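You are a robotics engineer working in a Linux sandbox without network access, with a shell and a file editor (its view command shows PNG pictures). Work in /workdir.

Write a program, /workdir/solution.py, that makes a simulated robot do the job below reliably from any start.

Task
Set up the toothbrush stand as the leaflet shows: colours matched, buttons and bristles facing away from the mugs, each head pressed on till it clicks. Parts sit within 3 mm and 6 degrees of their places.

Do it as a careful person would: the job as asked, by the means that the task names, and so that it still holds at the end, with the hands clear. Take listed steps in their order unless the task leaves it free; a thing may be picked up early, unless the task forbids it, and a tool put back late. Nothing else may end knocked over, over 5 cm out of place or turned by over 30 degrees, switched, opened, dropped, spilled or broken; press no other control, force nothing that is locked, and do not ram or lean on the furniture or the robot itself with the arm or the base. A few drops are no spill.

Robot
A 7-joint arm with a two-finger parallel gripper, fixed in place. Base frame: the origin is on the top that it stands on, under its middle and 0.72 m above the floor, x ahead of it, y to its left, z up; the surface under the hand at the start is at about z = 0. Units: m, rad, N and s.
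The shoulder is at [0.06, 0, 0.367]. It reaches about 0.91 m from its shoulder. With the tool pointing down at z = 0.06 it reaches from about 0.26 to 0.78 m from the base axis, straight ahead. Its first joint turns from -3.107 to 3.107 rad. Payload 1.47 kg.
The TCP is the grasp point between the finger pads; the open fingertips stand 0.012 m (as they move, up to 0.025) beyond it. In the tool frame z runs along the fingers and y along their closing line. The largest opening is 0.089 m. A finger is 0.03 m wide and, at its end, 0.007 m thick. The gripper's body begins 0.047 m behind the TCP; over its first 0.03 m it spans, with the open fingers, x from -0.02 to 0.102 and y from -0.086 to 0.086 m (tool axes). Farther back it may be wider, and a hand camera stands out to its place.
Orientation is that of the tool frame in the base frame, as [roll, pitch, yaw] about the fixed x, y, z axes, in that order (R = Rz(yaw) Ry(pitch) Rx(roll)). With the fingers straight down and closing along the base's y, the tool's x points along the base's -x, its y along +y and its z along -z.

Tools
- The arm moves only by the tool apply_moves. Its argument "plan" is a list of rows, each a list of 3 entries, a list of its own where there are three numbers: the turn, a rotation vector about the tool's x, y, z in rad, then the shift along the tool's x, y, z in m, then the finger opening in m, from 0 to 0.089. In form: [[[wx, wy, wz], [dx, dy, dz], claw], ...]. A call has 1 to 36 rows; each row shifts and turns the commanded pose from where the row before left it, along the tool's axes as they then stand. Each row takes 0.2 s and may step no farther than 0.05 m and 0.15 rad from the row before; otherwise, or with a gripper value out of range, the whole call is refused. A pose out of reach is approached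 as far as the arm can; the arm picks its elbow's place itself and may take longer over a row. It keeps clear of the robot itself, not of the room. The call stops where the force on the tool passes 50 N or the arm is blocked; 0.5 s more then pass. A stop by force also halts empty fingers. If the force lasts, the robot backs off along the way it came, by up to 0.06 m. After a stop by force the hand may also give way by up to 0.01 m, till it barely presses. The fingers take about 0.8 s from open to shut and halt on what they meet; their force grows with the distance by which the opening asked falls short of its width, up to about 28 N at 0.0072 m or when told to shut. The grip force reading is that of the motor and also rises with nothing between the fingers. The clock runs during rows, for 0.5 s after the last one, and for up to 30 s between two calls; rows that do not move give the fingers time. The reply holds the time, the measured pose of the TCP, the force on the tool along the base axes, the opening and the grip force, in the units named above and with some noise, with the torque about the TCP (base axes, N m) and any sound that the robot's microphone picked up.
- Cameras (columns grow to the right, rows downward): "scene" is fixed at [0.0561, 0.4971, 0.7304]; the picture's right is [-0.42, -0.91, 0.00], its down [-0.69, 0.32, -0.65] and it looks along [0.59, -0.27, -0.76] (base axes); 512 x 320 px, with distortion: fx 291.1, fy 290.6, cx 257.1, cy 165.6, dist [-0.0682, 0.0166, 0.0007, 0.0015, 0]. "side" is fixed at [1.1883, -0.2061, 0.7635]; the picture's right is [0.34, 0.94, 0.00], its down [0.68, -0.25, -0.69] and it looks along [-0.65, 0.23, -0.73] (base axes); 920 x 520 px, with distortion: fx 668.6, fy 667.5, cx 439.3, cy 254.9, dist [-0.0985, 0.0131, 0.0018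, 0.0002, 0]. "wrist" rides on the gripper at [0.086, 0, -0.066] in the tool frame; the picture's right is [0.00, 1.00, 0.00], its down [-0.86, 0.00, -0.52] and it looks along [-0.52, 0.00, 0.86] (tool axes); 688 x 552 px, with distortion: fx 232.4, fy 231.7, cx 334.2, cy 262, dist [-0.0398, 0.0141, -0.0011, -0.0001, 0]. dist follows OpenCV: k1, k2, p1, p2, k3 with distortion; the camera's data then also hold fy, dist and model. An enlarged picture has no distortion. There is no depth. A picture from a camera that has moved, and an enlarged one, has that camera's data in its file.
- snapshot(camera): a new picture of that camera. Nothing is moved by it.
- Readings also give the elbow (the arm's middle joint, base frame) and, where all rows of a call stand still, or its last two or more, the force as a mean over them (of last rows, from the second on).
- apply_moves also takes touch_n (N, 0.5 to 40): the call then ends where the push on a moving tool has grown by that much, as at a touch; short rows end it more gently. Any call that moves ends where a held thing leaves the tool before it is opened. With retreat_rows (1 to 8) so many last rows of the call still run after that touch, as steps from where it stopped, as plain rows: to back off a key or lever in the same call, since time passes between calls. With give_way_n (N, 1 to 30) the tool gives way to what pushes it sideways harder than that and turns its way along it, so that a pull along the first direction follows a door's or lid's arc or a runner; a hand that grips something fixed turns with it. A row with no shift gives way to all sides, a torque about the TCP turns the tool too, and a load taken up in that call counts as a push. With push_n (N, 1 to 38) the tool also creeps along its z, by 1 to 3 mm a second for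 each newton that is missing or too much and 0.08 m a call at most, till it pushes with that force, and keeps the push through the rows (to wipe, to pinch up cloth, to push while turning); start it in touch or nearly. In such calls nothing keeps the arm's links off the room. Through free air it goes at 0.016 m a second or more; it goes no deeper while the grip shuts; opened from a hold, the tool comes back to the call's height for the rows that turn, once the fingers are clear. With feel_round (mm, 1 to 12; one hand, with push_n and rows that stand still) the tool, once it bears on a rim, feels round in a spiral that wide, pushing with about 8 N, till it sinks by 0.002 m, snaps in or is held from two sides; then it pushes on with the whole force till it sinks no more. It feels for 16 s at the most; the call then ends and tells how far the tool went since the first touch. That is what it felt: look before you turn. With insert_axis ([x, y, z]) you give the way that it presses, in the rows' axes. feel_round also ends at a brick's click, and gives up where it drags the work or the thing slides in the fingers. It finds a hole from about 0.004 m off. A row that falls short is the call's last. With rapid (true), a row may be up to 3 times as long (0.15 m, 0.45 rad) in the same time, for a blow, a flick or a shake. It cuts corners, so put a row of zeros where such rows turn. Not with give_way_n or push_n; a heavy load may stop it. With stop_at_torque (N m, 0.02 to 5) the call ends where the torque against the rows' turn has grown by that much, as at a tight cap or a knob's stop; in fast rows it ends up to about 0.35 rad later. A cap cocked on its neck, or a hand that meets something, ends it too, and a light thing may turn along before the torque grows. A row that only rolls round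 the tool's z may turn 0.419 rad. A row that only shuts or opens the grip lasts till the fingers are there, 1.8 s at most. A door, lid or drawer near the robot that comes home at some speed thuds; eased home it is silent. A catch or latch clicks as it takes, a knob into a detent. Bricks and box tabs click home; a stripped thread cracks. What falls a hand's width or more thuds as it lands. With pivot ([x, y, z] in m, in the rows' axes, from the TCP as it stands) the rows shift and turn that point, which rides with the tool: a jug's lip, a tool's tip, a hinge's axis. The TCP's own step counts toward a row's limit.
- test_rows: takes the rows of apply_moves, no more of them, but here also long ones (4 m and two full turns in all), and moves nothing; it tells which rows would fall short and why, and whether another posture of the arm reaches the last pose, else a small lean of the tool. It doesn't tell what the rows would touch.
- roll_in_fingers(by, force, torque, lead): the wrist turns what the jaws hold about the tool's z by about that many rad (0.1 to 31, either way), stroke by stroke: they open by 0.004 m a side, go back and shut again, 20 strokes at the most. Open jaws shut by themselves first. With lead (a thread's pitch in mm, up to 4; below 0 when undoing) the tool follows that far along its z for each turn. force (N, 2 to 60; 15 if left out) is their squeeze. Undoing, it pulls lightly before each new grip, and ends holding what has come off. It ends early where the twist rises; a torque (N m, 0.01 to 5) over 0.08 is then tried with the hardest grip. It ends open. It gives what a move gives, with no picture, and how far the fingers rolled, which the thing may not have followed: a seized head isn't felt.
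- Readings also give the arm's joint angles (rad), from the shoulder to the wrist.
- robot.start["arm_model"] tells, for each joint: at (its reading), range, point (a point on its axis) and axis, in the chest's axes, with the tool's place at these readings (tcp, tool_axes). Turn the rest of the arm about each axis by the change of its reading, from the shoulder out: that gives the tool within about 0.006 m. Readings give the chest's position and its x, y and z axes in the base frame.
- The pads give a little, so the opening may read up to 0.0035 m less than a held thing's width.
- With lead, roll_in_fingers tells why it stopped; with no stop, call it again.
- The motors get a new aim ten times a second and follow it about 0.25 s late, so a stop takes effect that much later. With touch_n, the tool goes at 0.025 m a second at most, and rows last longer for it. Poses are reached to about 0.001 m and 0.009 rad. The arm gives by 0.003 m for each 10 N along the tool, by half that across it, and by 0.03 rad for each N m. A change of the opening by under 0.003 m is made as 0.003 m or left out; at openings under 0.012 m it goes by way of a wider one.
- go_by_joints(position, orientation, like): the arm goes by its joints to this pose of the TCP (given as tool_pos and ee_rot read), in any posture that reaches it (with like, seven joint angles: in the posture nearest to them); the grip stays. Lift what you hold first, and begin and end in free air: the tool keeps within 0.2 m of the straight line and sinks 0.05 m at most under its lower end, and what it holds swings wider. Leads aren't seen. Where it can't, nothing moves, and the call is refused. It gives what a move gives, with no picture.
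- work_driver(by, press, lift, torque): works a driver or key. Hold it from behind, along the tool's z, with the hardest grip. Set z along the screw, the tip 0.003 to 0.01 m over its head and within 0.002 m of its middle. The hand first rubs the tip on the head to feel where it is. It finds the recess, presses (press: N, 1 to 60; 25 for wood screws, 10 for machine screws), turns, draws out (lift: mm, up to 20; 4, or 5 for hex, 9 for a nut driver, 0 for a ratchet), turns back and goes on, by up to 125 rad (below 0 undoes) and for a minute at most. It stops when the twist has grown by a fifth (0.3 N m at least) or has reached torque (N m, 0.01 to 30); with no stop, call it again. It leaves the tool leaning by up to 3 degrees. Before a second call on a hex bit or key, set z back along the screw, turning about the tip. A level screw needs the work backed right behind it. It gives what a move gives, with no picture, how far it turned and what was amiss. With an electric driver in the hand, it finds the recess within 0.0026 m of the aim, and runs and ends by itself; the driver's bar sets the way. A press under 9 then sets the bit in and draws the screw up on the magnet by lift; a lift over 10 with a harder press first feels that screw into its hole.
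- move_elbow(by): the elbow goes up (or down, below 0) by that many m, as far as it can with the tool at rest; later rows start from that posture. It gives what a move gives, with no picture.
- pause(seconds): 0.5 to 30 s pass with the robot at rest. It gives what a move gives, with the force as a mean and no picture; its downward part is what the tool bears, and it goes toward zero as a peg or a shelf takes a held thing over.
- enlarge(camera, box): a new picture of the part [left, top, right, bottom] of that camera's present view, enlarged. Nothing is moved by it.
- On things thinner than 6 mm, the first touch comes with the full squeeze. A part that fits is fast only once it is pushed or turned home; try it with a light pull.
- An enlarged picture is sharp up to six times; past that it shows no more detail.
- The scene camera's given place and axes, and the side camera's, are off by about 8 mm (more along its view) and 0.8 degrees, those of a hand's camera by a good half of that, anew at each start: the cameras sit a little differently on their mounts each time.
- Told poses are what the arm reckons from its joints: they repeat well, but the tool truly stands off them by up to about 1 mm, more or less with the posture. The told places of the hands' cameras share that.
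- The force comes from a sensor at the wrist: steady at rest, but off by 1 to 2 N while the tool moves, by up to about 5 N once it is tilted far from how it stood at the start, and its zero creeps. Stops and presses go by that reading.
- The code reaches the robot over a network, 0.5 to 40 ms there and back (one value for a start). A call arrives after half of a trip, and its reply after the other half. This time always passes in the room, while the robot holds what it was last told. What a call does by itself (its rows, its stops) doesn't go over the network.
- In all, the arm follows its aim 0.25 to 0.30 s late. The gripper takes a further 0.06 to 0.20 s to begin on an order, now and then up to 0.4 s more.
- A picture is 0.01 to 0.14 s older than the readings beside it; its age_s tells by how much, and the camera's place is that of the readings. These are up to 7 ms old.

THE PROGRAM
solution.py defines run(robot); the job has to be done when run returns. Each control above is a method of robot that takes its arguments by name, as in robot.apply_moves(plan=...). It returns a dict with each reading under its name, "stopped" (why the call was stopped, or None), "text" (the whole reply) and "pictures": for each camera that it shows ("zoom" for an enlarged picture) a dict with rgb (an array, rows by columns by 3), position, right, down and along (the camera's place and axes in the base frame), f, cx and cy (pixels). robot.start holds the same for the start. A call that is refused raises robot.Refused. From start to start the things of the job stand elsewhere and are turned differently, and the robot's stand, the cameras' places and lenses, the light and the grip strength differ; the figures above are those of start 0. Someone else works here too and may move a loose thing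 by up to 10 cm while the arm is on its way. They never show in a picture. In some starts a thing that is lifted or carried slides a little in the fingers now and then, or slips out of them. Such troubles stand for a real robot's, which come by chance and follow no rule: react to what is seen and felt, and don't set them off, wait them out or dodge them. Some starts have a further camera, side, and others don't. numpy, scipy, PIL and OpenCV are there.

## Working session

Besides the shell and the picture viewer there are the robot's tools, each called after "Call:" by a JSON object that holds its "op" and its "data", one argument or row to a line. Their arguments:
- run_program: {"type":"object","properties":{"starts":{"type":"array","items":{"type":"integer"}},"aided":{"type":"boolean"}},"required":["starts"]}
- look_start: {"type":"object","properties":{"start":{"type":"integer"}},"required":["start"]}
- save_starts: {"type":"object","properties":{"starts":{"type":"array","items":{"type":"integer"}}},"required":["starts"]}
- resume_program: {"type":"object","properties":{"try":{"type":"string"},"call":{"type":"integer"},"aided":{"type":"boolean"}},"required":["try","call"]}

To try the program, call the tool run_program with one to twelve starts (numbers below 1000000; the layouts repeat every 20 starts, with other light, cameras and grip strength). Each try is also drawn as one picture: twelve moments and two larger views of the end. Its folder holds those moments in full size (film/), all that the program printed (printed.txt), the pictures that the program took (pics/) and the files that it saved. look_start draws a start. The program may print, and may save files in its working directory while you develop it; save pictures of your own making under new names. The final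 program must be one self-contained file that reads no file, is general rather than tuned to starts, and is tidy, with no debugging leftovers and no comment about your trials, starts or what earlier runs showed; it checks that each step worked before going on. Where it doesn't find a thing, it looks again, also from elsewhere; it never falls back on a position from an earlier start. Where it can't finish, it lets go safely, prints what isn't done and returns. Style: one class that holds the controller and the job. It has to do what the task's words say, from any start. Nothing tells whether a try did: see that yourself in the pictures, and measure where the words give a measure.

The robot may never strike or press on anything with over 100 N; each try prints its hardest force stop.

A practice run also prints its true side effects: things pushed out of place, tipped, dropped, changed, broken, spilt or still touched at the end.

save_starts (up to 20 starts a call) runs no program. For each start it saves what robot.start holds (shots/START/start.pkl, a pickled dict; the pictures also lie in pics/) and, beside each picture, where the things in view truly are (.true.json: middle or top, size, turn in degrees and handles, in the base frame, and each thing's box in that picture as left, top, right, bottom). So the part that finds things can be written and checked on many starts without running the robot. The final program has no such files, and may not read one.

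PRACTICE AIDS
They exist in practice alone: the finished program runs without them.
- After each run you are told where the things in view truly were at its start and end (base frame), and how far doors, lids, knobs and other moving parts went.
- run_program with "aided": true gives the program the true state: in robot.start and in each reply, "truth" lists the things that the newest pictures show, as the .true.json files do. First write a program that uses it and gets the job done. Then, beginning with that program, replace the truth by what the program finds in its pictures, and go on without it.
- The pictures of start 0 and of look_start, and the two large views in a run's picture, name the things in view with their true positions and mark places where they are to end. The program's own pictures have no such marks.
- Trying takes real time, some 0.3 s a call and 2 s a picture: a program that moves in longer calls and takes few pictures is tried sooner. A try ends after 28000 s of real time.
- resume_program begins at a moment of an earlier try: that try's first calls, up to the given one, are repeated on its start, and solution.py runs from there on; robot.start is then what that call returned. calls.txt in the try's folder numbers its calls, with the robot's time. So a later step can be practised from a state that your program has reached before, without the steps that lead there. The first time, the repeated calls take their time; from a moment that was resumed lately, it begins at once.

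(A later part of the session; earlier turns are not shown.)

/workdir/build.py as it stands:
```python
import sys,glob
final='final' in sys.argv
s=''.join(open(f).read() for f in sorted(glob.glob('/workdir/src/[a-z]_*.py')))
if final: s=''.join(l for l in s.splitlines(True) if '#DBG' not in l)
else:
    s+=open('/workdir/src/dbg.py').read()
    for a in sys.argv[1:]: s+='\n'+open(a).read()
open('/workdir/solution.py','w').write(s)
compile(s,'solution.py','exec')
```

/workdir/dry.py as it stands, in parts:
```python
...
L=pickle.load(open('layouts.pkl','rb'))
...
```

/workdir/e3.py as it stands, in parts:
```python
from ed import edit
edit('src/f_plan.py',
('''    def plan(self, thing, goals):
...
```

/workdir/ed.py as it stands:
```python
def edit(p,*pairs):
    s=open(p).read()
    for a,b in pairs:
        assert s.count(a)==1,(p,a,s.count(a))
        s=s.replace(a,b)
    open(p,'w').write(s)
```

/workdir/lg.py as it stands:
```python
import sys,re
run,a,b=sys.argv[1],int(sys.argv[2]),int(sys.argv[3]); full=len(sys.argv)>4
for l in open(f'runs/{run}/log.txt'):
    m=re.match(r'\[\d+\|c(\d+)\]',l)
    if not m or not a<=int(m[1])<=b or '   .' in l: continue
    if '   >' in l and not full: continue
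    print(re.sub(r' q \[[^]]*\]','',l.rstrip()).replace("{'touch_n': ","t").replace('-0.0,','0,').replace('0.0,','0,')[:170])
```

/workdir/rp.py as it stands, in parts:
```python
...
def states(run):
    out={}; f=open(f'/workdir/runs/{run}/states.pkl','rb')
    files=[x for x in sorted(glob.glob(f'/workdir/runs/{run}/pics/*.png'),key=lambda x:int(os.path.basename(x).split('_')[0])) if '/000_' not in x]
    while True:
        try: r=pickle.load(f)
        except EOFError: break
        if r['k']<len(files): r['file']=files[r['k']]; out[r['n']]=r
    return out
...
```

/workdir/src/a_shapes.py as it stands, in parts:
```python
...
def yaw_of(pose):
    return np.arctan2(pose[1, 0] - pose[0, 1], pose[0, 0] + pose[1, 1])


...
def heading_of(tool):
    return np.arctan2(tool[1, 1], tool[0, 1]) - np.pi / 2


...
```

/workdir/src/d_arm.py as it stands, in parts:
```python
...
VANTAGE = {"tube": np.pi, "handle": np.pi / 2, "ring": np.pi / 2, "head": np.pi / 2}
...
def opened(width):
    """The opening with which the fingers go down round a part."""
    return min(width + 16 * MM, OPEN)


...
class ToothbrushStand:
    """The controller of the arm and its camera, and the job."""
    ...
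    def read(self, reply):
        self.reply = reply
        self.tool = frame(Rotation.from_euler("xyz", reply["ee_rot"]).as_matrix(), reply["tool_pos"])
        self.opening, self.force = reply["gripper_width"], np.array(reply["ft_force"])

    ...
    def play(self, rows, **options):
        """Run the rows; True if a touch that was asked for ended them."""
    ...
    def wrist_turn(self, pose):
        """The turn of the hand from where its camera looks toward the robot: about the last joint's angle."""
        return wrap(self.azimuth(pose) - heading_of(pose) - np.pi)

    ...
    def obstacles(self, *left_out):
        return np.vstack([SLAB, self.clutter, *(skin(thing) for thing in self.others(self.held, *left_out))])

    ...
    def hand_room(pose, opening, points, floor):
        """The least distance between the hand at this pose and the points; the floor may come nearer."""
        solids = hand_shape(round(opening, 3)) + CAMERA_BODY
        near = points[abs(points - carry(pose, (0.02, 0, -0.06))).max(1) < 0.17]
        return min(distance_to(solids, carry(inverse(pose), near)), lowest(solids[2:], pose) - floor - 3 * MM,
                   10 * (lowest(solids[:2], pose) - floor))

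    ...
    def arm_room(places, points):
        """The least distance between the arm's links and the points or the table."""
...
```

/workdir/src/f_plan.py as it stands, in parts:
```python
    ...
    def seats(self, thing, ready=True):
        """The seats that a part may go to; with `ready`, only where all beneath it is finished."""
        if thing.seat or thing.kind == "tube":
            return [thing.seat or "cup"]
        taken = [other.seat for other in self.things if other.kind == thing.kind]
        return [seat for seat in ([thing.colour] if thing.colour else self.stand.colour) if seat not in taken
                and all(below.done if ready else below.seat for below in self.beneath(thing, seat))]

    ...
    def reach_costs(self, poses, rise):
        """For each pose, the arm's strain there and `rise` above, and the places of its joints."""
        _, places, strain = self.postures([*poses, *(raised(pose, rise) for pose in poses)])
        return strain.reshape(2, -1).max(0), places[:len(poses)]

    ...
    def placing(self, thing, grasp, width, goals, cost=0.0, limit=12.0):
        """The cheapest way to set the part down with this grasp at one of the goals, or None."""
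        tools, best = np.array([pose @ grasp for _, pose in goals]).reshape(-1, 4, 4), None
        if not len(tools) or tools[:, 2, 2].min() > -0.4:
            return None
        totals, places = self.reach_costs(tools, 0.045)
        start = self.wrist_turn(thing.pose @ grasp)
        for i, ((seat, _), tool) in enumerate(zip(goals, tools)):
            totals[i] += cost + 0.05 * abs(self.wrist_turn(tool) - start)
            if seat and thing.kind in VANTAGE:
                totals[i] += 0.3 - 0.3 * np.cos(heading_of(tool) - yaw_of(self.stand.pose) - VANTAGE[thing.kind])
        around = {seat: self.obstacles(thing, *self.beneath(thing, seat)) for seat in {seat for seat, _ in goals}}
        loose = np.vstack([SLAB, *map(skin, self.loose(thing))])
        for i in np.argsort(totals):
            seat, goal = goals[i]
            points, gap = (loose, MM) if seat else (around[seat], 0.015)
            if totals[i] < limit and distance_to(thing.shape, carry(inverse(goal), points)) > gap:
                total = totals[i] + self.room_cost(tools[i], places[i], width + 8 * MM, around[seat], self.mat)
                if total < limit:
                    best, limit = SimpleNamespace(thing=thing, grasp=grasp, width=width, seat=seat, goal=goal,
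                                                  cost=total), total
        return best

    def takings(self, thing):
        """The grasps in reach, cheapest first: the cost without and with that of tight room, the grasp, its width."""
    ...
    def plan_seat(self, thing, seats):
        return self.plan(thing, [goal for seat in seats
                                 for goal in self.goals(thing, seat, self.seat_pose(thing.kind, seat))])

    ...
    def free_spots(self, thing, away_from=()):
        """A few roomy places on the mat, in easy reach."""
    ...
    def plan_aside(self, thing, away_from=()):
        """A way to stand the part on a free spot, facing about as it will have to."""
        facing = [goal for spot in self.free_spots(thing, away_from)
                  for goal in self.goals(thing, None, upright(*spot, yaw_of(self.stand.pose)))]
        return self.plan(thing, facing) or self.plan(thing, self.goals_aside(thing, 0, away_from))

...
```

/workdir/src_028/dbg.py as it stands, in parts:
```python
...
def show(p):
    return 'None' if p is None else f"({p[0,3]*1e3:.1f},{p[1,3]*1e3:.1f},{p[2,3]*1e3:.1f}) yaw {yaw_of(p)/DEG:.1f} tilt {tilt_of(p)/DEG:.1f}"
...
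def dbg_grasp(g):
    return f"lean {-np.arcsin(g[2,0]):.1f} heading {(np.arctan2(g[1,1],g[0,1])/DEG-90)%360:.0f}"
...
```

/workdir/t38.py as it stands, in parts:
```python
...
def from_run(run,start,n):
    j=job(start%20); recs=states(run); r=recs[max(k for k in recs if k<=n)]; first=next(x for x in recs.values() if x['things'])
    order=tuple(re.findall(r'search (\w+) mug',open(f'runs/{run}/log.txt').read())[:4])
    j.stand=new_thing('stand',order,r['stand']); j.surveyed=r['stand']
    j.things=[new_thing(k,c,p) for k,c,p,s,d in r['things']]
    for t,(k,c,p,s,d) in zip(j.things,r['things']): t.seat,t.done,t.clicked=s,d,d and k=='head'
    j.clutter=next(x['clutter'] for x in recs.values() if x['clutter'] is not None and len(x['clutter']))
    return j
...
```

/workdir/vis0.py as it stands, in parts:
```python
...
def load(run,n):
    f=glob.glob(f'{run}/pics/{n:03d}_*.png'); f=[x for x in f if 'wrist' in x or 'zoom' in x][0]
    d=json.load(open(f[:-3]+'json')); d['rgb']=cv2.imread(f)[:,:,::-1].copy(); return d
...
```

View /workdir/v/o.png

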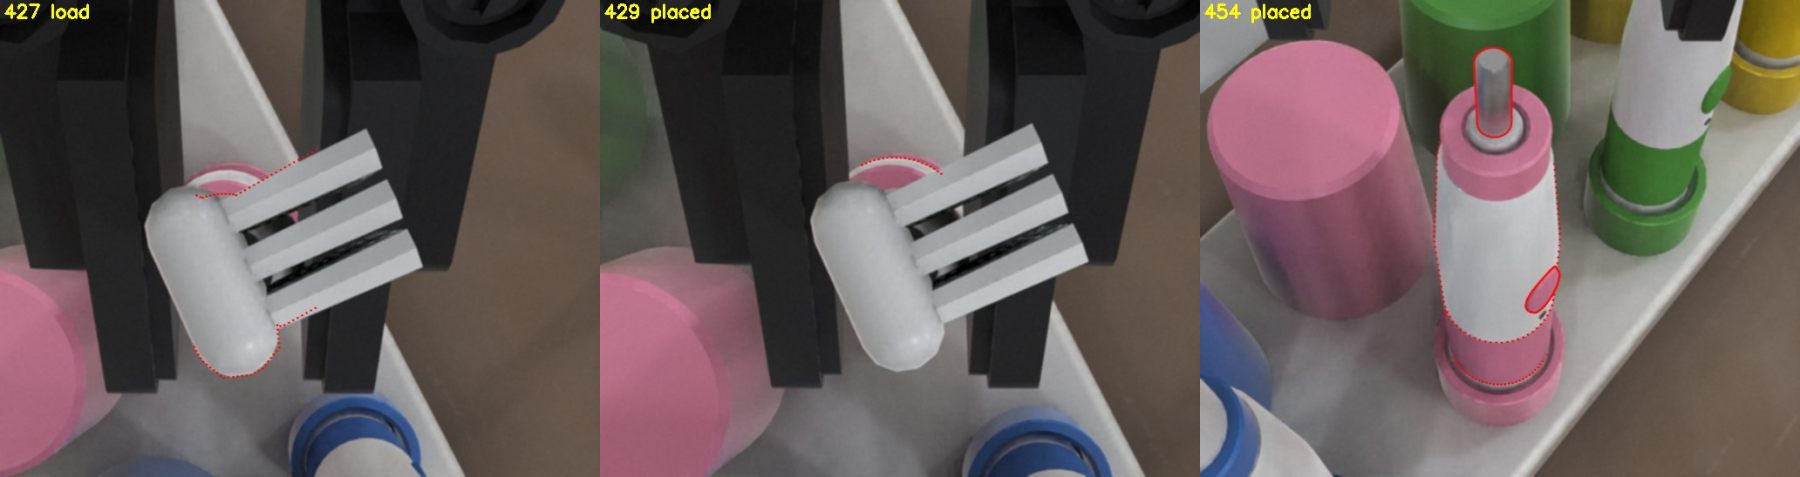

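```bash
cd /workdir && python lg.py 028_start618 405 425 | cut -c1-200; grep -h "PLAN head" runs/028_start*/log.txt | awk '{print $6,$7}' | sort | uniq -c | sort -k3 -n; grep -h "PLAN .* ring" runs/028_start*/log.txt | awk '{print $7,$8}' | sort | uniq -c| sort -k3 -n; grep -h "\] seat .*handle" runs/028_start*/log.txt runs/025_start*/log.txt | awk '{print $5}' | sort -n | head -30 | tr '\n' ' '; python lg.py 028_start618 455 520 | grep -E "PLAN|seat|RESULT" | cut -c1-200; cat rp.py
```

```text
[727|c405] stroke [ 0.  -0.1 21.9] d[-0.2, 0.3, -1.7] r[-0.1, 0.3, -0.0]
[728|c406] stroke [ 0.6  0.5 16.8] d[-1.5, -0.2, -1.3] r[-0.2, -0.2, -0.0]
[730|c407] stroke [ 0.4 -0.3 13.8] d[-0.6, -0.5, -1.5] r[0.1, 0.5, -0.0]
[731|c408] stroke [0.3 0.3 9.2] d[-1.2, -0.5, -1.2] r[-0.3, 0.3, -0.0]
[732|c409] stroke [ 0.1 -0.1  4.6] d[-1.3, -0.3, -0.9] r[-0.2, 0.1, -0.0]
[733|c410] stroke [ 0.1 -0.1  2.7] d[-0.6, 0.1, -0.7] r[0.1, 0.5, -0.0]
[734|c411] stroke [ 0.2 -0.3  2.6] d[-0.2, -0.1, -0.8] r[-0.2, 0.1, -0.0]
[737|c414] placed head [1.62, 1.59, 1.54] 1.62 (615.7,227.4,157.5) yaw -177.8 tilt 0.4 d[-0.3, -0.6, -0.5] r[0.3, -0.1, 2.7]
[737|c414] RESULT head blue
[737|c414] PLAN head pink 5.5 lean -0.8 heading 330 (545.9,228.1,157.7) yaw 179.5 tilt 0.1
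[746|c418] sight head 1.66 (788.5,339.0,8.0) yaw -160.2 tilt 0.0 d[-0.9, 0.9, -0.0] r[0, 0, 1.9]
[752|c421] sight head 1.43 (788.2,338.1,8.0) yaw -160.2 tilt 0.0 d[-0.3, -0.9, -0.0] r[0, 0, -0.0]
[757|c425] load head 1.41 1.41 (787.6,335.2,38.8) yaw -161.4 tilt 0.6 change d[-2.7, 1.7, 2.7] r[-0.3, 0.5, 1.2]
      1 lean -0.8
      1 lean -0.5
      3 lean -0.4
      3 lean -0.3
      3 lean -0.2
      7 lean -0.1
     20 lean -0.0
     11 lean 0.1
      2 lean -0.2
      1 lean -0.1
     27 lean -0.0
      9 lean 0.1
      6 lean 0.2
      5 lean 0.3
0.51 1.02 1.05 1.06 1.07 1.09 1.09 1.1 1.1 1.1 1.1 1.1 1.11 1.11 1.12 1.12 1.12 1.12 1.14 1.14 1.17 1.19 1.21 1.22 1.22 1.22 1.23 1.24 1.24 1.25 [879|c469] seat green handle 1.46 (475.7,227.9,25.6) yaw 179.4 tilt 0.2 change d[1.7, -0.5, -0.4] r[0, 0.2, 0.2]
[928|c504] RESULT head green
[928|c504] PLAN head pink 0.3 lean 0.1 heading 60 (544.6,226.6,157.4) yaw 179.5 tilt 0.3
[956|c519] seat pink handle 1.42 (545.4,227.5,25.8) yaw 179.0 tilt 0.1 change d[1.4, -0.3, -0.2] r[0.1, 0, 0.1]
import json,glob,time,sys,pickle,os,re,functools
_src=''.join(open(f).read()+'\n' for f in sorted(glob.glob('/workdir/src/[a-z]_*.py')))
exec(compile(_src,'src','exec'))
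np.set_printoptions(precision=4,suppress=True,linewidth=170)
QUIET=[True]
def dbg(*a):
    if not QUIET[0]: print(*a)
def dbg2(*a):
    if QUIET[0] is None: print('  .',*a)
def dbg_draw(*a,**k): pass
def dbg_view(*a): pass
def dbg_reply(*a): pass
def dbg_diff(a,b): return f"d{((a[:3,3]-b[:3,3])*1e3).round(1).tolist()} r{(turn_between(b,a)/DEG).round(1).tolist()}"
def dbg_grasp(g): return f"lean {-np.arcsin(g[2,0]):.1f} heading {(np.arctan2(g[1,1],g[0,1])/DEG-90)%360:.0f}"
def show(p): return 'None' if p is None else f"({p[0,3]*1e3:.1f},{p[1,3]*1e3:.1f},{p[2,3]*1e3:.1f}) yaw {yaw_of(p)/DEG:.1f} tilt {tilt_of(p)/DEG:.1f}"
@functools.lru_cache(None)
def states(run):
    out={}; f=open(f'/workdir/runs/{run}/states.pkl','rb')
    files=[x for x in sorted(glob.glob(f'/workdir/runs/{run}/pics/*.png'),key=lambda x:int(os.path.basename(x).split('_')[0])) if '/000_' not in x]
    while True:
        try: r=pickle.load(f)
        except EOFError: break
        if r['k']<len(files): r['file']=files[r['k']]; out[r['n']]=r
    return out
def loadpic(f):
    d=json.load(open(f[:-3]+'json')); d['rgb']=cv2.imread(f)[:,:,::-1].copy(); return d
@functools.lru_cache(None)
def white_run(run): return next(iter(states(run).values()))['white']
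def state(run,n):
    r=states(run)[n]; j=ToothbrushStand.__new__(ToothbrushStand)
    j.tool,j.mount,j.correction,j.white,j.opening,j.in_hand=r['tool'],r['mount'],r['cor'],white_run(run),r['opening'],r['in_hand']
    j.mat=8*MM; j.grip=0; j.reply={'gripper_force':28,'stopped':None}; j.clutter=np.empty((0,3))
    j.stand=new_thing('stand',COLOURS,r['stand']); j.things=[]
    for k,c,p,s,d in r['things']:
        t=new_thing(k,c,p); t.seat,t.done=s,d; j.things.append(t)
    j.surveyed=r['stand']; j.mistaken=[]; j.floor=np.empty((0,3)); j.held=None if r['held'] is None else j.things[r['held']]
    v=make_view(loadpic(r['file']),j.white); v.pose=v.told@j.correction; v.n=n
    v.hand=[SimpleNamespace(pose=j.tool,shape=hand_shape(round(j.opening,3)))]
    j.look=lambda at=None: v
    return j,v
def loglines(run,word):
    for l in open(f'/workdir/runs/{run}/log.txt'):
        m=re.match(r'\[\d+\|c(\d+)\] '+word+r' (.*)',l)
        if m: yield int(m[1]),m[2]
def rgb_of(view): return (cv2.cvtColor(view.lab,cv2.COLOR_Lab2BGR)*255).clip(0,255).astype(np.uint8)
def overlay(view,things,others=(),flip=True,text='',im=None,col=(0,0,255)):
    im=rgb_of(view) if im is None else im
    for t in things:
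        l=outline(view,t,[o for o in others if o is not t],count=150)
        for p in l.pixels: cv2.circle(im,tuple(np.round(p*16).astype(int)),10,col,-1,cv2.LINE_AA,4)
    im=im[::-1,::-1].copy() if flip else im
    if text: cv2.putText(im,text,(4,22),0,0.8,(0,255,255),2)
    return im
def tile(ims,cols,out='v/o.png',w=None):
    if w: ims=[cv2.resize(i,(w,int(i.shape[0]*w/i.shape[1])),interpolation=cv2.INTER_AREA) for i in ims]
    H=max(i.shape[0] for i in ims); W=max(i.shape[1] for i in ims); ims=[np.pad(i,((0,H-i.shape[0]),(0,W-i.shape[1]),(0,0))) for i in ims]
    while len(ims)%cols: ims.append(np.zeros_like(ims[0]))
    cv2.imwrite(out,np.vstack([np.hstack(ims[i:i+cols]) for i in range(0,len(ims),cols)]))
```

```bash
cd /workdir && cat dry.py | head -60 && cat ed.py
```

```text
from rp import *
np.set_printoptions(precision=2,suppress=True,linewidth=160)
L=pickle.load(open('layouts.pkl','rb'))
def job(s):
    r=SimpleNamespace(start=pickle.load(open(f'shots/{s}/start.pkl','rb')))
    j=ToothbrushStand(r); st,things=L[s]
    j.stand=new_thing('stand',COLOURS,st); j.surveyed=st; j.things=[new_thing(*t) for t in things]
    j.clutter=carry(st,[(x,0.21+z*0.5,z-0.026) for x in np.arange(-0.26,0.2,0.012) for z in np.arange(0,0.29,0.012)])
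    j.clutter=np.vstack([j.clutter,[t.pose[:3,3]+UP*z for t in j.things if t.kind=='head' for z in (.005,.015)]])
    j.floor=j.floor_between(np.array([t.pose[:2,3] for t in j.others()]))
    j.tool=j.viewpoint(st[:3,3],0,0,0.35)
    return j
def detour(j,h):
    def follow(path):
        if path is None: raise Setback('x')
        j.tool=path[-1]
    j.follow=follow
    try: j.travel(h); return '(detour ok)'
    except Setback: return '(DETOUR FAILS)'
def play(j,verbose=False,most=40):
    out=[]
    for _ in range(most):
        t1=time.time(); p=j.next_plan(); dt=time.time()-t1
        if not p: break
        t=p.thing; g=t.pose@p.grasp; t.tries+=1; kind=t.kind
        lean=-np.arcsin(p.grasp[2,0]); msg=f'{t.kind[:2]}{(t.colour or p.seat or "-")[0]}{"" if p.seat else " ASIDE"} c{p.cost:.1f} l{lean:.1f} h{(np.arctan2(p.grasp[1,1],p.grasp[0,1])/DEG-90)%360:.0f}'+(f' {dt:.0f}s' if dt>8 else '')
        if is_lying(t): msg+=f' L pick {-np.arcsin(g[2,0]):.1f} put {-np.arcsin((p.goal@p.grasp)[2,0]):.1f} tilt {tilt_of(p.goal)/DEG:.0f}'
        j.grip=j.opening=opened(p.width)
        h=j.above(t,g); r=j.route(h); msg+='' if r else ' !ROUTE1'+detour(j,h)
        j.held=t; j.in_hand=inverse(p.grasp); j.opening=p.width; j.grip=0; t.seat=None
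        j.tool=raised(g,0.035 if kind=='head' else 0.022); h=raised(p.goal@p.grasp,ENTRY[kind]*bool(p.seat)+0.022); r=j.route(h); msg+='' if r else ' !ROUTE2'+detour(j,h)
        if r and verbose: msg+=f' top{max(x[2,3] for x in r)-h[2,3]:.2f}'
        j.held=None; t.pose=p.goal; t.done=bool(p.seat); t.seat=p.seat; j.tool=j.above(t,p.goal@p.grasp)
        if not p.seat and kind=='ring' and tilt_of(t.pose)<0.8: t.pose=upright(*t.pose[:2,3],j.mat)
        if verbose or p.cost>1.5 or '!' in msg or not p.seat or dt>8: out.append(msg)
    left=[(t.name,t.pose[:2,3].round(2).tolist()) for t in j.things if not t.done]
    if left: out.append(f'!!LEFT {left}')
    return out
if __name__=='__main__':
  for s in map(int,sys.argv[1:]):
    j=job(s); t0=time.time(); out=play(j,len(sys.argv)==2)
    print(s,f'{time.time()-t0:.0f}s',' | '.join(out),flush=True)
def edit(p,*pairs):
    s=open(p).read()
    for a,b in pairs:
        assert s.count(a)==1,(p,a,s.count(a))
        s=s.replace(a,b)
    open(p,'w').write(s)
```

```bash
cd /workdir && cp -r src src_030 && python - <<'E'
from ed import edit
edit('src/f_plan.py',
("""        start = self.wrist_turn(thing.pose @ grasp)
        for i, ((seat, _), tool) in enumerate(zip(goals, tools)):
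""","""        start = self.wrist_turn(thing.pose @ grasp)
        # With the camera right over it, a head hides the handle that it is to go on.
        blind = thing.kind == "head" and np.linalg.norm((grasp @ self.mount)[:2, 3]) < 0.02
        for i, ((seat, _), tool) in enumerate(zip(goals, tools)):
"""),
("""                totals[i] += 0.3 - 0.3 * np.cos(heading_of(tool) - yaw_of(self.stand.pose) - VANTAGE[thing.kind])
""","""                facing = np.cos(heading_of(tool) - yaw_of(self.stand.pose) - VANTAGE[thing.kind])
                totals[i] += np.inf if blind else 0.3 - 0.3 * facing
"""))
E
(timeout 550 python dry.py 0 1 2 3 4 5 6 7 8 9 > d1.txt 2>&1 &) ; timeout 550 python dry.py 18 10 11 12 13 14 15 16 17 19 > d2.txt 2>&1; sleep 5; cat d1.txt d2.txt | cut -c1-260
```

```text
0 59s hey c0.4 l-0.1 h60 15s | heg c0.1 l-0.0 h120 8s
1 53s hey c0.4 l-0.1 h60 15s | heg c0.1 l-0.0 h120 8s
2 51s tuc c1.9 l-0.1 h0 | heg c0.1 l-0.0 h60 13s
3 58s riy c0.0 l-0.0 h330 8s | hey c1.0 l-0.1 h60 14s | heb c1.9 l-0.4 h30
4 60s hey c0.4 l-0.1 h60 15s
5 76s rib c0.1 l-0.0 h255 13s | riy c0.2 l0.1 h240 9s | heg c0.1 l-0.0 h60 15s
6 56s hey c0.1 l-0.0 h60 15s | heg c0.1 l-0.0 h120 8s
7 63s rib c0.0 l-0.0 h300 9s | hey c0.4 l-0.1 h60 14s
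8 54s hey c0.1 l-0.0 h60 12s
18 65s rib c0.0 l-0.0 h60 13s | riy c0.4 l0.2 h315 9s | hey c2.0 l-0.2 h60 12s | heb c4.5 l-0.6 h330
10 57s heg c0.1 l-0.0 h60 13s
11 66s rig c0.1 l-0.0 h345 9s | heg c0.1 l-0.0 h60 13s
12 39s hey c1.2 l-0.1 h60 11s | heb c1.8 l-0.4 h30
13 69s riy c0.0 l-0.0 h345 11s | hey c0.1 l-0.0 h60 14s | heg c0.1 l-0.0 h120 9s
14 54s hey c0.1 l-0.0 h60 14s
15 60s hey c0.6 l-0.1 h60 15s | heb c1.7 l-0.4 h30
16 55s rip c1.6 l-0.2 h195 | hey c1.2 l-0.1 h60 16s | heb c1.8 l-0.4 h30
17 63s riy c0.6 l0.2 h315 12s | hey c1.2 l-0.1 h60 13s | heb c1.8 l-0.4 h30
```

```bash
cd /workdir && cat t38.py | head -40; ls shots | tr '\n' ' '
```

```text
from dry import *
import re
def from_run(run,start,n):
    j=job(start%20); recs=states(run); r=recs[max(k for k in recs if k<=n)]; first=next(x for x in recs.values() if x['things'])
    order=tuple(re.findall(r'search (\w+) mug',open(f'runs/{run}/log.txt').read())[:4])
    j.stand=new_thing('stand',order,r['stand']); j.surveyed=r['stand']
    j.things=[new_thing(k,c,p) for k,c,p,s,d in r['things']]
    for t,(k,c,p,s,d) in zip(j.things,r['things']): t.seat,t.done,t.clicked=s,d,d and k=='head'
    j.clutter=next(x['clutter'] for x in recs.values() if x['clutter'] is not None and len(x['clutter']))
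    return j
if __name__=='__main__':
    j=from_run('028_start616',616,275)
    t=j.part('handle','blue'); print(show(t.pose),[ (x.name,x.seat) for x in j.things if x.kind=='handle'])
    print('stand frame',carry(inverse(j.stand.pose),carry(t.pose,[(0,0,0),(0,0,0.151)]))*1e3)
    opts=lying_grasps(t); pts=j.obstacles(t)
    tube=next(x for x in j.things if x.kind=='tube')
    picks=np.array([t.pose@g for c,g,w in opts]); strain,places=j.reach_costs(picks,0.06)
    for (c,g,w),p,s,pl in zip(opts,picks,strain,places):
        o=opened(w)
        print('h %.0f'%(carry(g,(0,0,fingertip(w)))[2]*1e3),'tilt %.0f'%(tilt_of(p@np.diag([1,-1,-1,1]))/DEG),'c %.1f s %.1f'%(c,s),'stand %.1f tube %.1f all %.1f arm %.0f'%tuple(1e3*np.array([j.hand_room(p,o,skin(j.stand),j.mat),j.hand_room(p,o,skin(tube),j.mat),j.hand_room(p,o,pts,j.mat),j.arm_room(pl[None],pts)])))
0 1 10 1000 1001 1003 1004 1005 1006 1007 1008 1009 1010 1011 1012 1013 1014 1015 1016 1017 1018 1019 1020 1021 1022 1023 1024 1025 1026 1027 1028 1029 1030 1031 1032 1033 1034 1035 1036 1037 1038 1039 1040 1041 1042 1043 1044 1045 1046 1047 1048 1049 1050 1051 1052 1053 1054 1055 1056 1057 1058 1059 11 12 13 14 15 16 17 18 19 2 3 4 411 413 415 5 510 6 616 7 8 9 
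```

Call:
{"op": "save_starts", "data": {
  "starts": [618]
}}

```text
shots/618: start.pkl, pics/000_scene.true.json, pics/000_wrist.true.json, pics/000_side.true.json
```

```bash
cd /workdir && cat > t43.py <<'E'
from t38 import *
j=from_run('028_start618',618,414)
r=SimpleNamespace(start=pickle.load(open('shots/618/start.pkl','rb'))); k=ToothbrushStand(r)
for a in 'rest limits pivots axes rest_tool mount'.split(): setattr(j,a,getattr(k,a))
for t in j.things:
    if t.kind=='head' and t.seat: t.done=t.clicked=True
j.tool=states('028_start618')[414]['tool']
print(play(j,True))
E
timeout 500 python t43.py
```

```text
['heg c0.1 l-0.0 h90 top0.02', "!!LEFT [('head', [0.79, 0.34])]"]
```

```bash
cd /workdir && cat >> t43.py <<'E'
t=[x for x in j.things if not x.done][0]
print(show(t.pose),j.seats(t),t.tries,t.failed)
for least,cost,g,w in list(j.takings(t))[:12]: print(round(least,1),round(cost,1),dbg_grasp(g),np.linalg.norm((g@j.mount)[:2,3]))
print(j.free_spots(t))
p=j.plan_aside(t); print(p)
E
timeout 500 python t43.py
```

```text
['heg c0.1 l-0.0 h90 top0.02', "!!LEFT [('head', [0.79, 0.34])]"]
(789.4,338.1,8.0) yaw -162.2 tilt 0.0 ['pink'] 0 []
1.5 inf lean -0.5 heading 15 0.035749273027245496
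1.7 inf lean -0.5 heading 30 0.03574927302724549
1.8 inf lean 0.5 heading 210 0.11712698664012408
1.8 inf lean 0.6 heading 210 0.11980865246511481
1.8 inf lean -0.6 heading 30 0.023966422802106622
1.9 inf lean -0.6 heading 345 0.023966422802106604
1.9 inf lean 0.6 heading 165 0.11980865246511481
2.2 inf lean -0.6 heading 15 0.02396642280210662
2.3 inf lean -0.6 heading 0 0.023966422802106625
2.3 inf lean 0.6 heading 225 0.1198086524651148
2.3 inf lean -0.6 heading 330 0.023966422802106625
2.3 inf lean 0.6 heading 150 0.11980865246511481
[[0.72 0.26 0.01]
 [0.74 0.21 0.01]
 [0.72 0.17 0.01]
 [0.54 0.38 0.01]
 [0.53 0.33 0.01]
 [0.48 0.33 0.01]]
None
```

```bash
cd /workdir && cat > t43.py <<'E'
from t38 import *
j=from_run('028_start618',618,414)
r=SimpleNamespace(start=pickle.load(open('shots/618/start.pkl','rb'))); k=ToothbrushStand(r)
for a in 'rest limits pivots axes rest_tool mount'.split(): setattr(j,a,getattr(k,a))
for t in j.things:
    if t.kind=='head' and t.seat: t.done=t.clicked=True
j.tool=states('028_start618')[414]['tool']
t=[x for x in j.things if not x.done and x.pose[0,3]>0.78][0]
def lst():
  for least,cost,g,w in list(j.takings(t)):
    p=t.pose@g; _,pl=j.reach_costs([p],0.06)
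    pts=j.obstacles(t)
    if least<6: print(round(least,1),round(cost,1),dbg_grasp(g),'hand %.0f arm %.0f armclutter %.0f'%(1e3*j.hand_room(p,opened(w),pts,j.mat),1e3*j.arm_room(pl,pts),1e3*j.arm_room(pl,j.clutter)))
print(j.pivots[0], show(j.stand.pose),[(x.name,show(x.pose)) for x in j.things if x.kind=='head'])
lst()
E
timeout 500 python t43.py
```

```text
[0.06 0.   0.37] (509.0,228.1,26.0) yaw 179.5 tilt 0.0 [('head', '(609.7,339.1,8.0) yaw 165.5 tilt 0.0'), ('head', '(405.0,227.9,156.8) yaw 178.4 tilt 0.5'), ('head', '(616.5,227.3,157.1) yaw -179.8 tilt 0.3'), ('head', '(789.4,338.1,8.0) yaw -162.2 tilt 0.0')]
1.5 inf lean -0.5 heading 15 hand 15 arm -54 armclutter 97
1.7 inf lean -0.5 heading 30 hand 15 arm -51 armclutter 97
1.8 inf lean 0.5 heading 210 hand 15 arm -51 armclutter 97
1.8 inf lean 0.6 heading 210 hand 14 arm -53 armclutter 88
1.8 inf lean -0.6 heading 30 hand 14 arm -53 armclutter 88
1.9 inf lean -0.6 heading 345 hand 14 arm -41 armclutter 88
1.9 inf lean 0.6 heading 165 hand 10 arm -41 armclutter 88
2.2 inf lean -0.6 heading 15 hand 14 arm -45 armclutter 88
2.3 inf lean -0.6 heading 0 hand 14 arm -53 armclutter 88
2.3 inf lean 0.6 heading 225 hand 14 arm -38 armclutter 88
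2.3 inf lean -0.6 heading 330 hand 14 arm -3 armclutter 88
2.3 inf lean 0.6 heading 150 hand 9 arm -3 armclutter 88
2.3 inf lean -0.6 heading 45 hand 14 arm -38 armclutter 88
2.4 inf lean -0.7 heading 30 hand 12 arm -48 armclutter 78
2.4 inf lean 0.7 heading 210 hand 12 arm -48 armclutter 78
2.5 inf lean 0.7 heading 165 hand 2 arm -43 armclutter 78
2.5 inf lean -0.7 heading 345 hand 12 arm -43 armclutter 78
2.5 inf lean 0.7 heading 225 hand 12 arm -38 armclutter 78
2.5 inf lean -0.7 heading 45 hand 12 arm -38 armclutter 78
2.6 inf lean -0.7 heading 330 hand 12 arm 0 armclutter 78
2.6 inf lean 0.7 heading 150 hand 7 arm 0 armclutter 78
2.8 inf lean 0.6 heading 195 hand 14 arm -45 armclutter 88
3.0 inf lean 0.6 heading 180 hand 14 arm -53 armclutter 88
3.1 inf lean -0.8 heading 45 hand 10 arm -34 armclutter 67
3.2 4.8 lean -0.8 heading 330 hand 10 arm 9 armclutter 67
3.3 inf lean -0.8 heading 30 hand 10 arm -43 armclutter 67
3.4 inf lean -0.8 heading 345 hand 10 arm -39 armclutter 67
3.9 inf lean -0.9 heading 45 hand 8 arm -25 armclutter 54
4.0 5.0 lean -0.9 heading 330 hand 8 arm 11 armclutter 54
4.5 inf lean -0.9 heading 30 hand 8 arm -48 armclutter 54
4.6 inf lean -0.9 heading 345 hand 8 arm -33 armclutter 54
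```

```bash
cd /workdir && cp src_030/f_plan.py src/f_plan.py && grep -h "PLAN head" runs/*start*18/log.txt | cut -c1-120; ls -d runs/*start*18; cat > t43.py <<'E'
from t38 import *
print([ (k,show(p)) for k,c,p in L[18][1] if k=='head'], show(L[18][0]))
n=int(re.findall(r'c(\d+)\] PLAN head',open('runs/028_start618/log.txt').read())[0])
j=from_run('028_start618',618,n)
r=SimpleNamespace(start=pickle.load(open('shots/618/start.pkl','rb'))); k=ToothbrushStand(r)
for a in 'rest limits pivots axes rest_tool mount'.split(): setattr(j,a,getattr(k,a))
for t in j.things:
    if t.seat: t.done=True
j.tool=states('028_start618')[n]['tool']
for t in j.things:
  if t.kind=='head':
    for s in j.seats(t):
        p=j.plan_seat(t,[s]); print(show(t.pose),s,p and (round(p.cost,1),dbg_grasp(p.grasp)))
E
timeout 500 python t43.py
```

```text
[505|c297] PLAN head yellow 2.4 lean -0.2 heading 60 (406.1,227.3,157.3) yaw 179.9 tilt 0.0
[589|c347] PLAN head blue 4.4 lean -0.6 heading 330 (615.6,228.2,157.2) yaw 179.9 tilt 0.0
[655|c389] PLAN head green 0.2 lean 0.1 heading 60 (476.2,227.7,157.4) yaw 179.9 tilt 0.0
[746|c448] PLAN head pink 0.4 lean 0.1 heading 120 (546.3,227.0,157.3) yaw 179.9 tilt 0.0
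[682|c396] PLAN head yellow 1.9 lean -0.2 heading 60 (405.2,228.0,157.0) yaw 179.7 tilt 0.1
[748|c438] PLAN head blue 4.3 lean -0.6 heading 330 (614.5,228.6,157.4) yaw 179.7 tilt 0.1
[830|c492] PLAN head green 0.2 lean 0.1 heading 60 (474.8,228.5,157.0) yaw 179.7 tilt 0.1
[917|c548] PLAN head pink 0.5 lean 0.1 heading 120 (545.3,227.9,157.2) yaw 179.7 tilt 0.1
[569|c309] PLAN head yellow 2.0 lean -0.2 heading 60 (405.5,227.5,157.5) yaw 179.5 tilt 0.1
[644|c353] PLAN head blue 0.2 lean 0.1 heading 120 (615.8,227.0,157.5) yaw 179.5 tilt 0.2
[658|c357] PLAN head blue 0.3 lean -0.0 heading 120 (615.8,227.0,157.5) yaw 179.5 tilt 0.2
[737|c414] PLAN head pink 5.5 lean -0.8 heading 330 (545.9,228.1,157.7) yaw 179.5 tilt 0.1
[852|c454] PLAN head green 0.1 lean -0.0 heading 120 (476.5,226.8,157.8) yaw 179.5 tilt 0.1
[928|c504] PLAN head pink 0.3 lean 0.1 heading 60 (544.6,226.6,157.4) yaw 179.5 tilt 0.3
runs/007_start18
runs/014_start218
runs/016_start418
runs/028_start618
[('head', '(610.0,340.7,8.0) yaw 163.0 tilt 0.0'), ('head', '(670.0,340.7,8.0) yaw -166.0 tilt 0.0'), ('head', '(730.0,340.7,8.0) yaw 166.0 tilt 0.0'), ('head', '(790.0,340.7,8.0) yaw -159.0 tilt 0.0')] (510.0,227.7,26.0) yaw 180.0 tilt 0.0
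(609.7,339.1,8.0) yaw 165.5 tilt 0.0 blue (np.float64(0.1), 'lean -0.1 heading 75')
(609.7,339.1,8.0) yaw 165.5 tilt 0.0 pink (np.float64(0.1), 'lean -0.1 heading 75')
(609.7,339.1,8.0) yaw 165.5 tilt 0.0 green (np.float64(0.1), 'lean -0.1 heading 75')
(609.7,339.1,8.0) yaw 165.5 tilt 0.0 yellow (np.float64(0.1), 'lean -0.1 heading 75')
(729.8,338.4,8.0) yaw 166.3 tilt 0.0 blue (np.float64(1.8), 'lean -0.3 heading 45')
(729.8,338.4,8.0) yaw 166.3 tilt 0.0 pink (np.float64(1.8), 'lean -0.3 heading 45')
(729.8,338.4,8.0) yaw 166.3 tilt 0.0 green (np.float64(1.9), 'lean -0.3 heading 45')
(729.8,338.4,8.0) yaw 166.3 tilt 0.0 yellow (np.float64(2.0), 'lean -0.2 heading 60')
(669.7,338.4,8.0) yaw -159.9 tilt 0.0 blue (np.float64(0.2), 'lean 0.1 heading 120')
(669.7,338.4,8.0) yaw -159.9 tilt 0.0 pink (np.float64(0.2), 'lean 0.1 heading 120')
(669.7,338.4,8.0) yaw -159.9 tilt 0.0 green (np.float64(0.2), 'lean 0.1 heading 120')
(669.7,338.4,8.0) yaw -159.9 tilt 0.0 yellow (np.float64(0.2), 'lean 0.1 heading 120')
(789.4,338.1,8.0) yaw -162.2 tilt 0.0 blue None
(789.4,338.1,8.0) yaw -162.2 tilt 0.0 pink None
(789.4,338.1,8.0) yaw -162.2 tilt 0.0 green None
(789.4,338.1,8.0) yaw -162.2 tilt 0.0 yellow None
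```

```bash
cd /workdir && python - <<'E'
from ed import edit
edit('src/f_plan.py',
("""        start = self.wrist_turn(thing.pose @ grasp)
        for i, ((seat, _), tool) in enumerate(zip(goals, tools)):
""","""        start = self.wrist_turn(thing.pose @ grasp)
        # With the camera right over it, a head hides the handle that it is to go on.
        blind = thing.kind == "head" and np.linalg.norm((grasp @ self.mount)[:2, 3]) < 0.02
        for i, ((seat, _), tool) in enumerate(zip(goals, tools)):
"""),
("""                totals[i] += 0.3 - 0.3 * np.cos(heading_of(tool) - yaw_of(self.stand.pose) - VANTAGE[thing.kind])
""","""                facing = np.cos(heading_of(tool) - yaw_of(self.stand.pose) - VANTAGE[thing.kind])
                totals[i] += 0.3 - 0.3 * facing + 3 * blind
"""))
E
cat > t43.py <<'E'
from t38 import *
n=int(re.findall(r'c(\d+)\] PLAN head',open('runs/028_start618/log.txt').read())[0])
j=from_run('028_start618',618,n)
r=SimpleNamespace(start=pickle.load(open('shots/618/start.pkl','rb'))); k=ToothbrushStand(r)
for a in 'rest limits pivots axes rest_tool mount'.split(): setattr(j,a,getattr(k,a))
for t in j.things:
    if t.seat: t.done=True
j.tool=states('028_start618')[n]['tool']
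print(play(j,True))
E
timeout 500 python t43.py; python build.py
```

```text
['hey c2.0 l-0.2 h60 10s top0.02', 'heb c4.9 l-0.6 h330 top0.02', 'hep c0.1 l-0.0 h60 top0.02', 'heg c0.4 l0.1 h120 top0.02']
```

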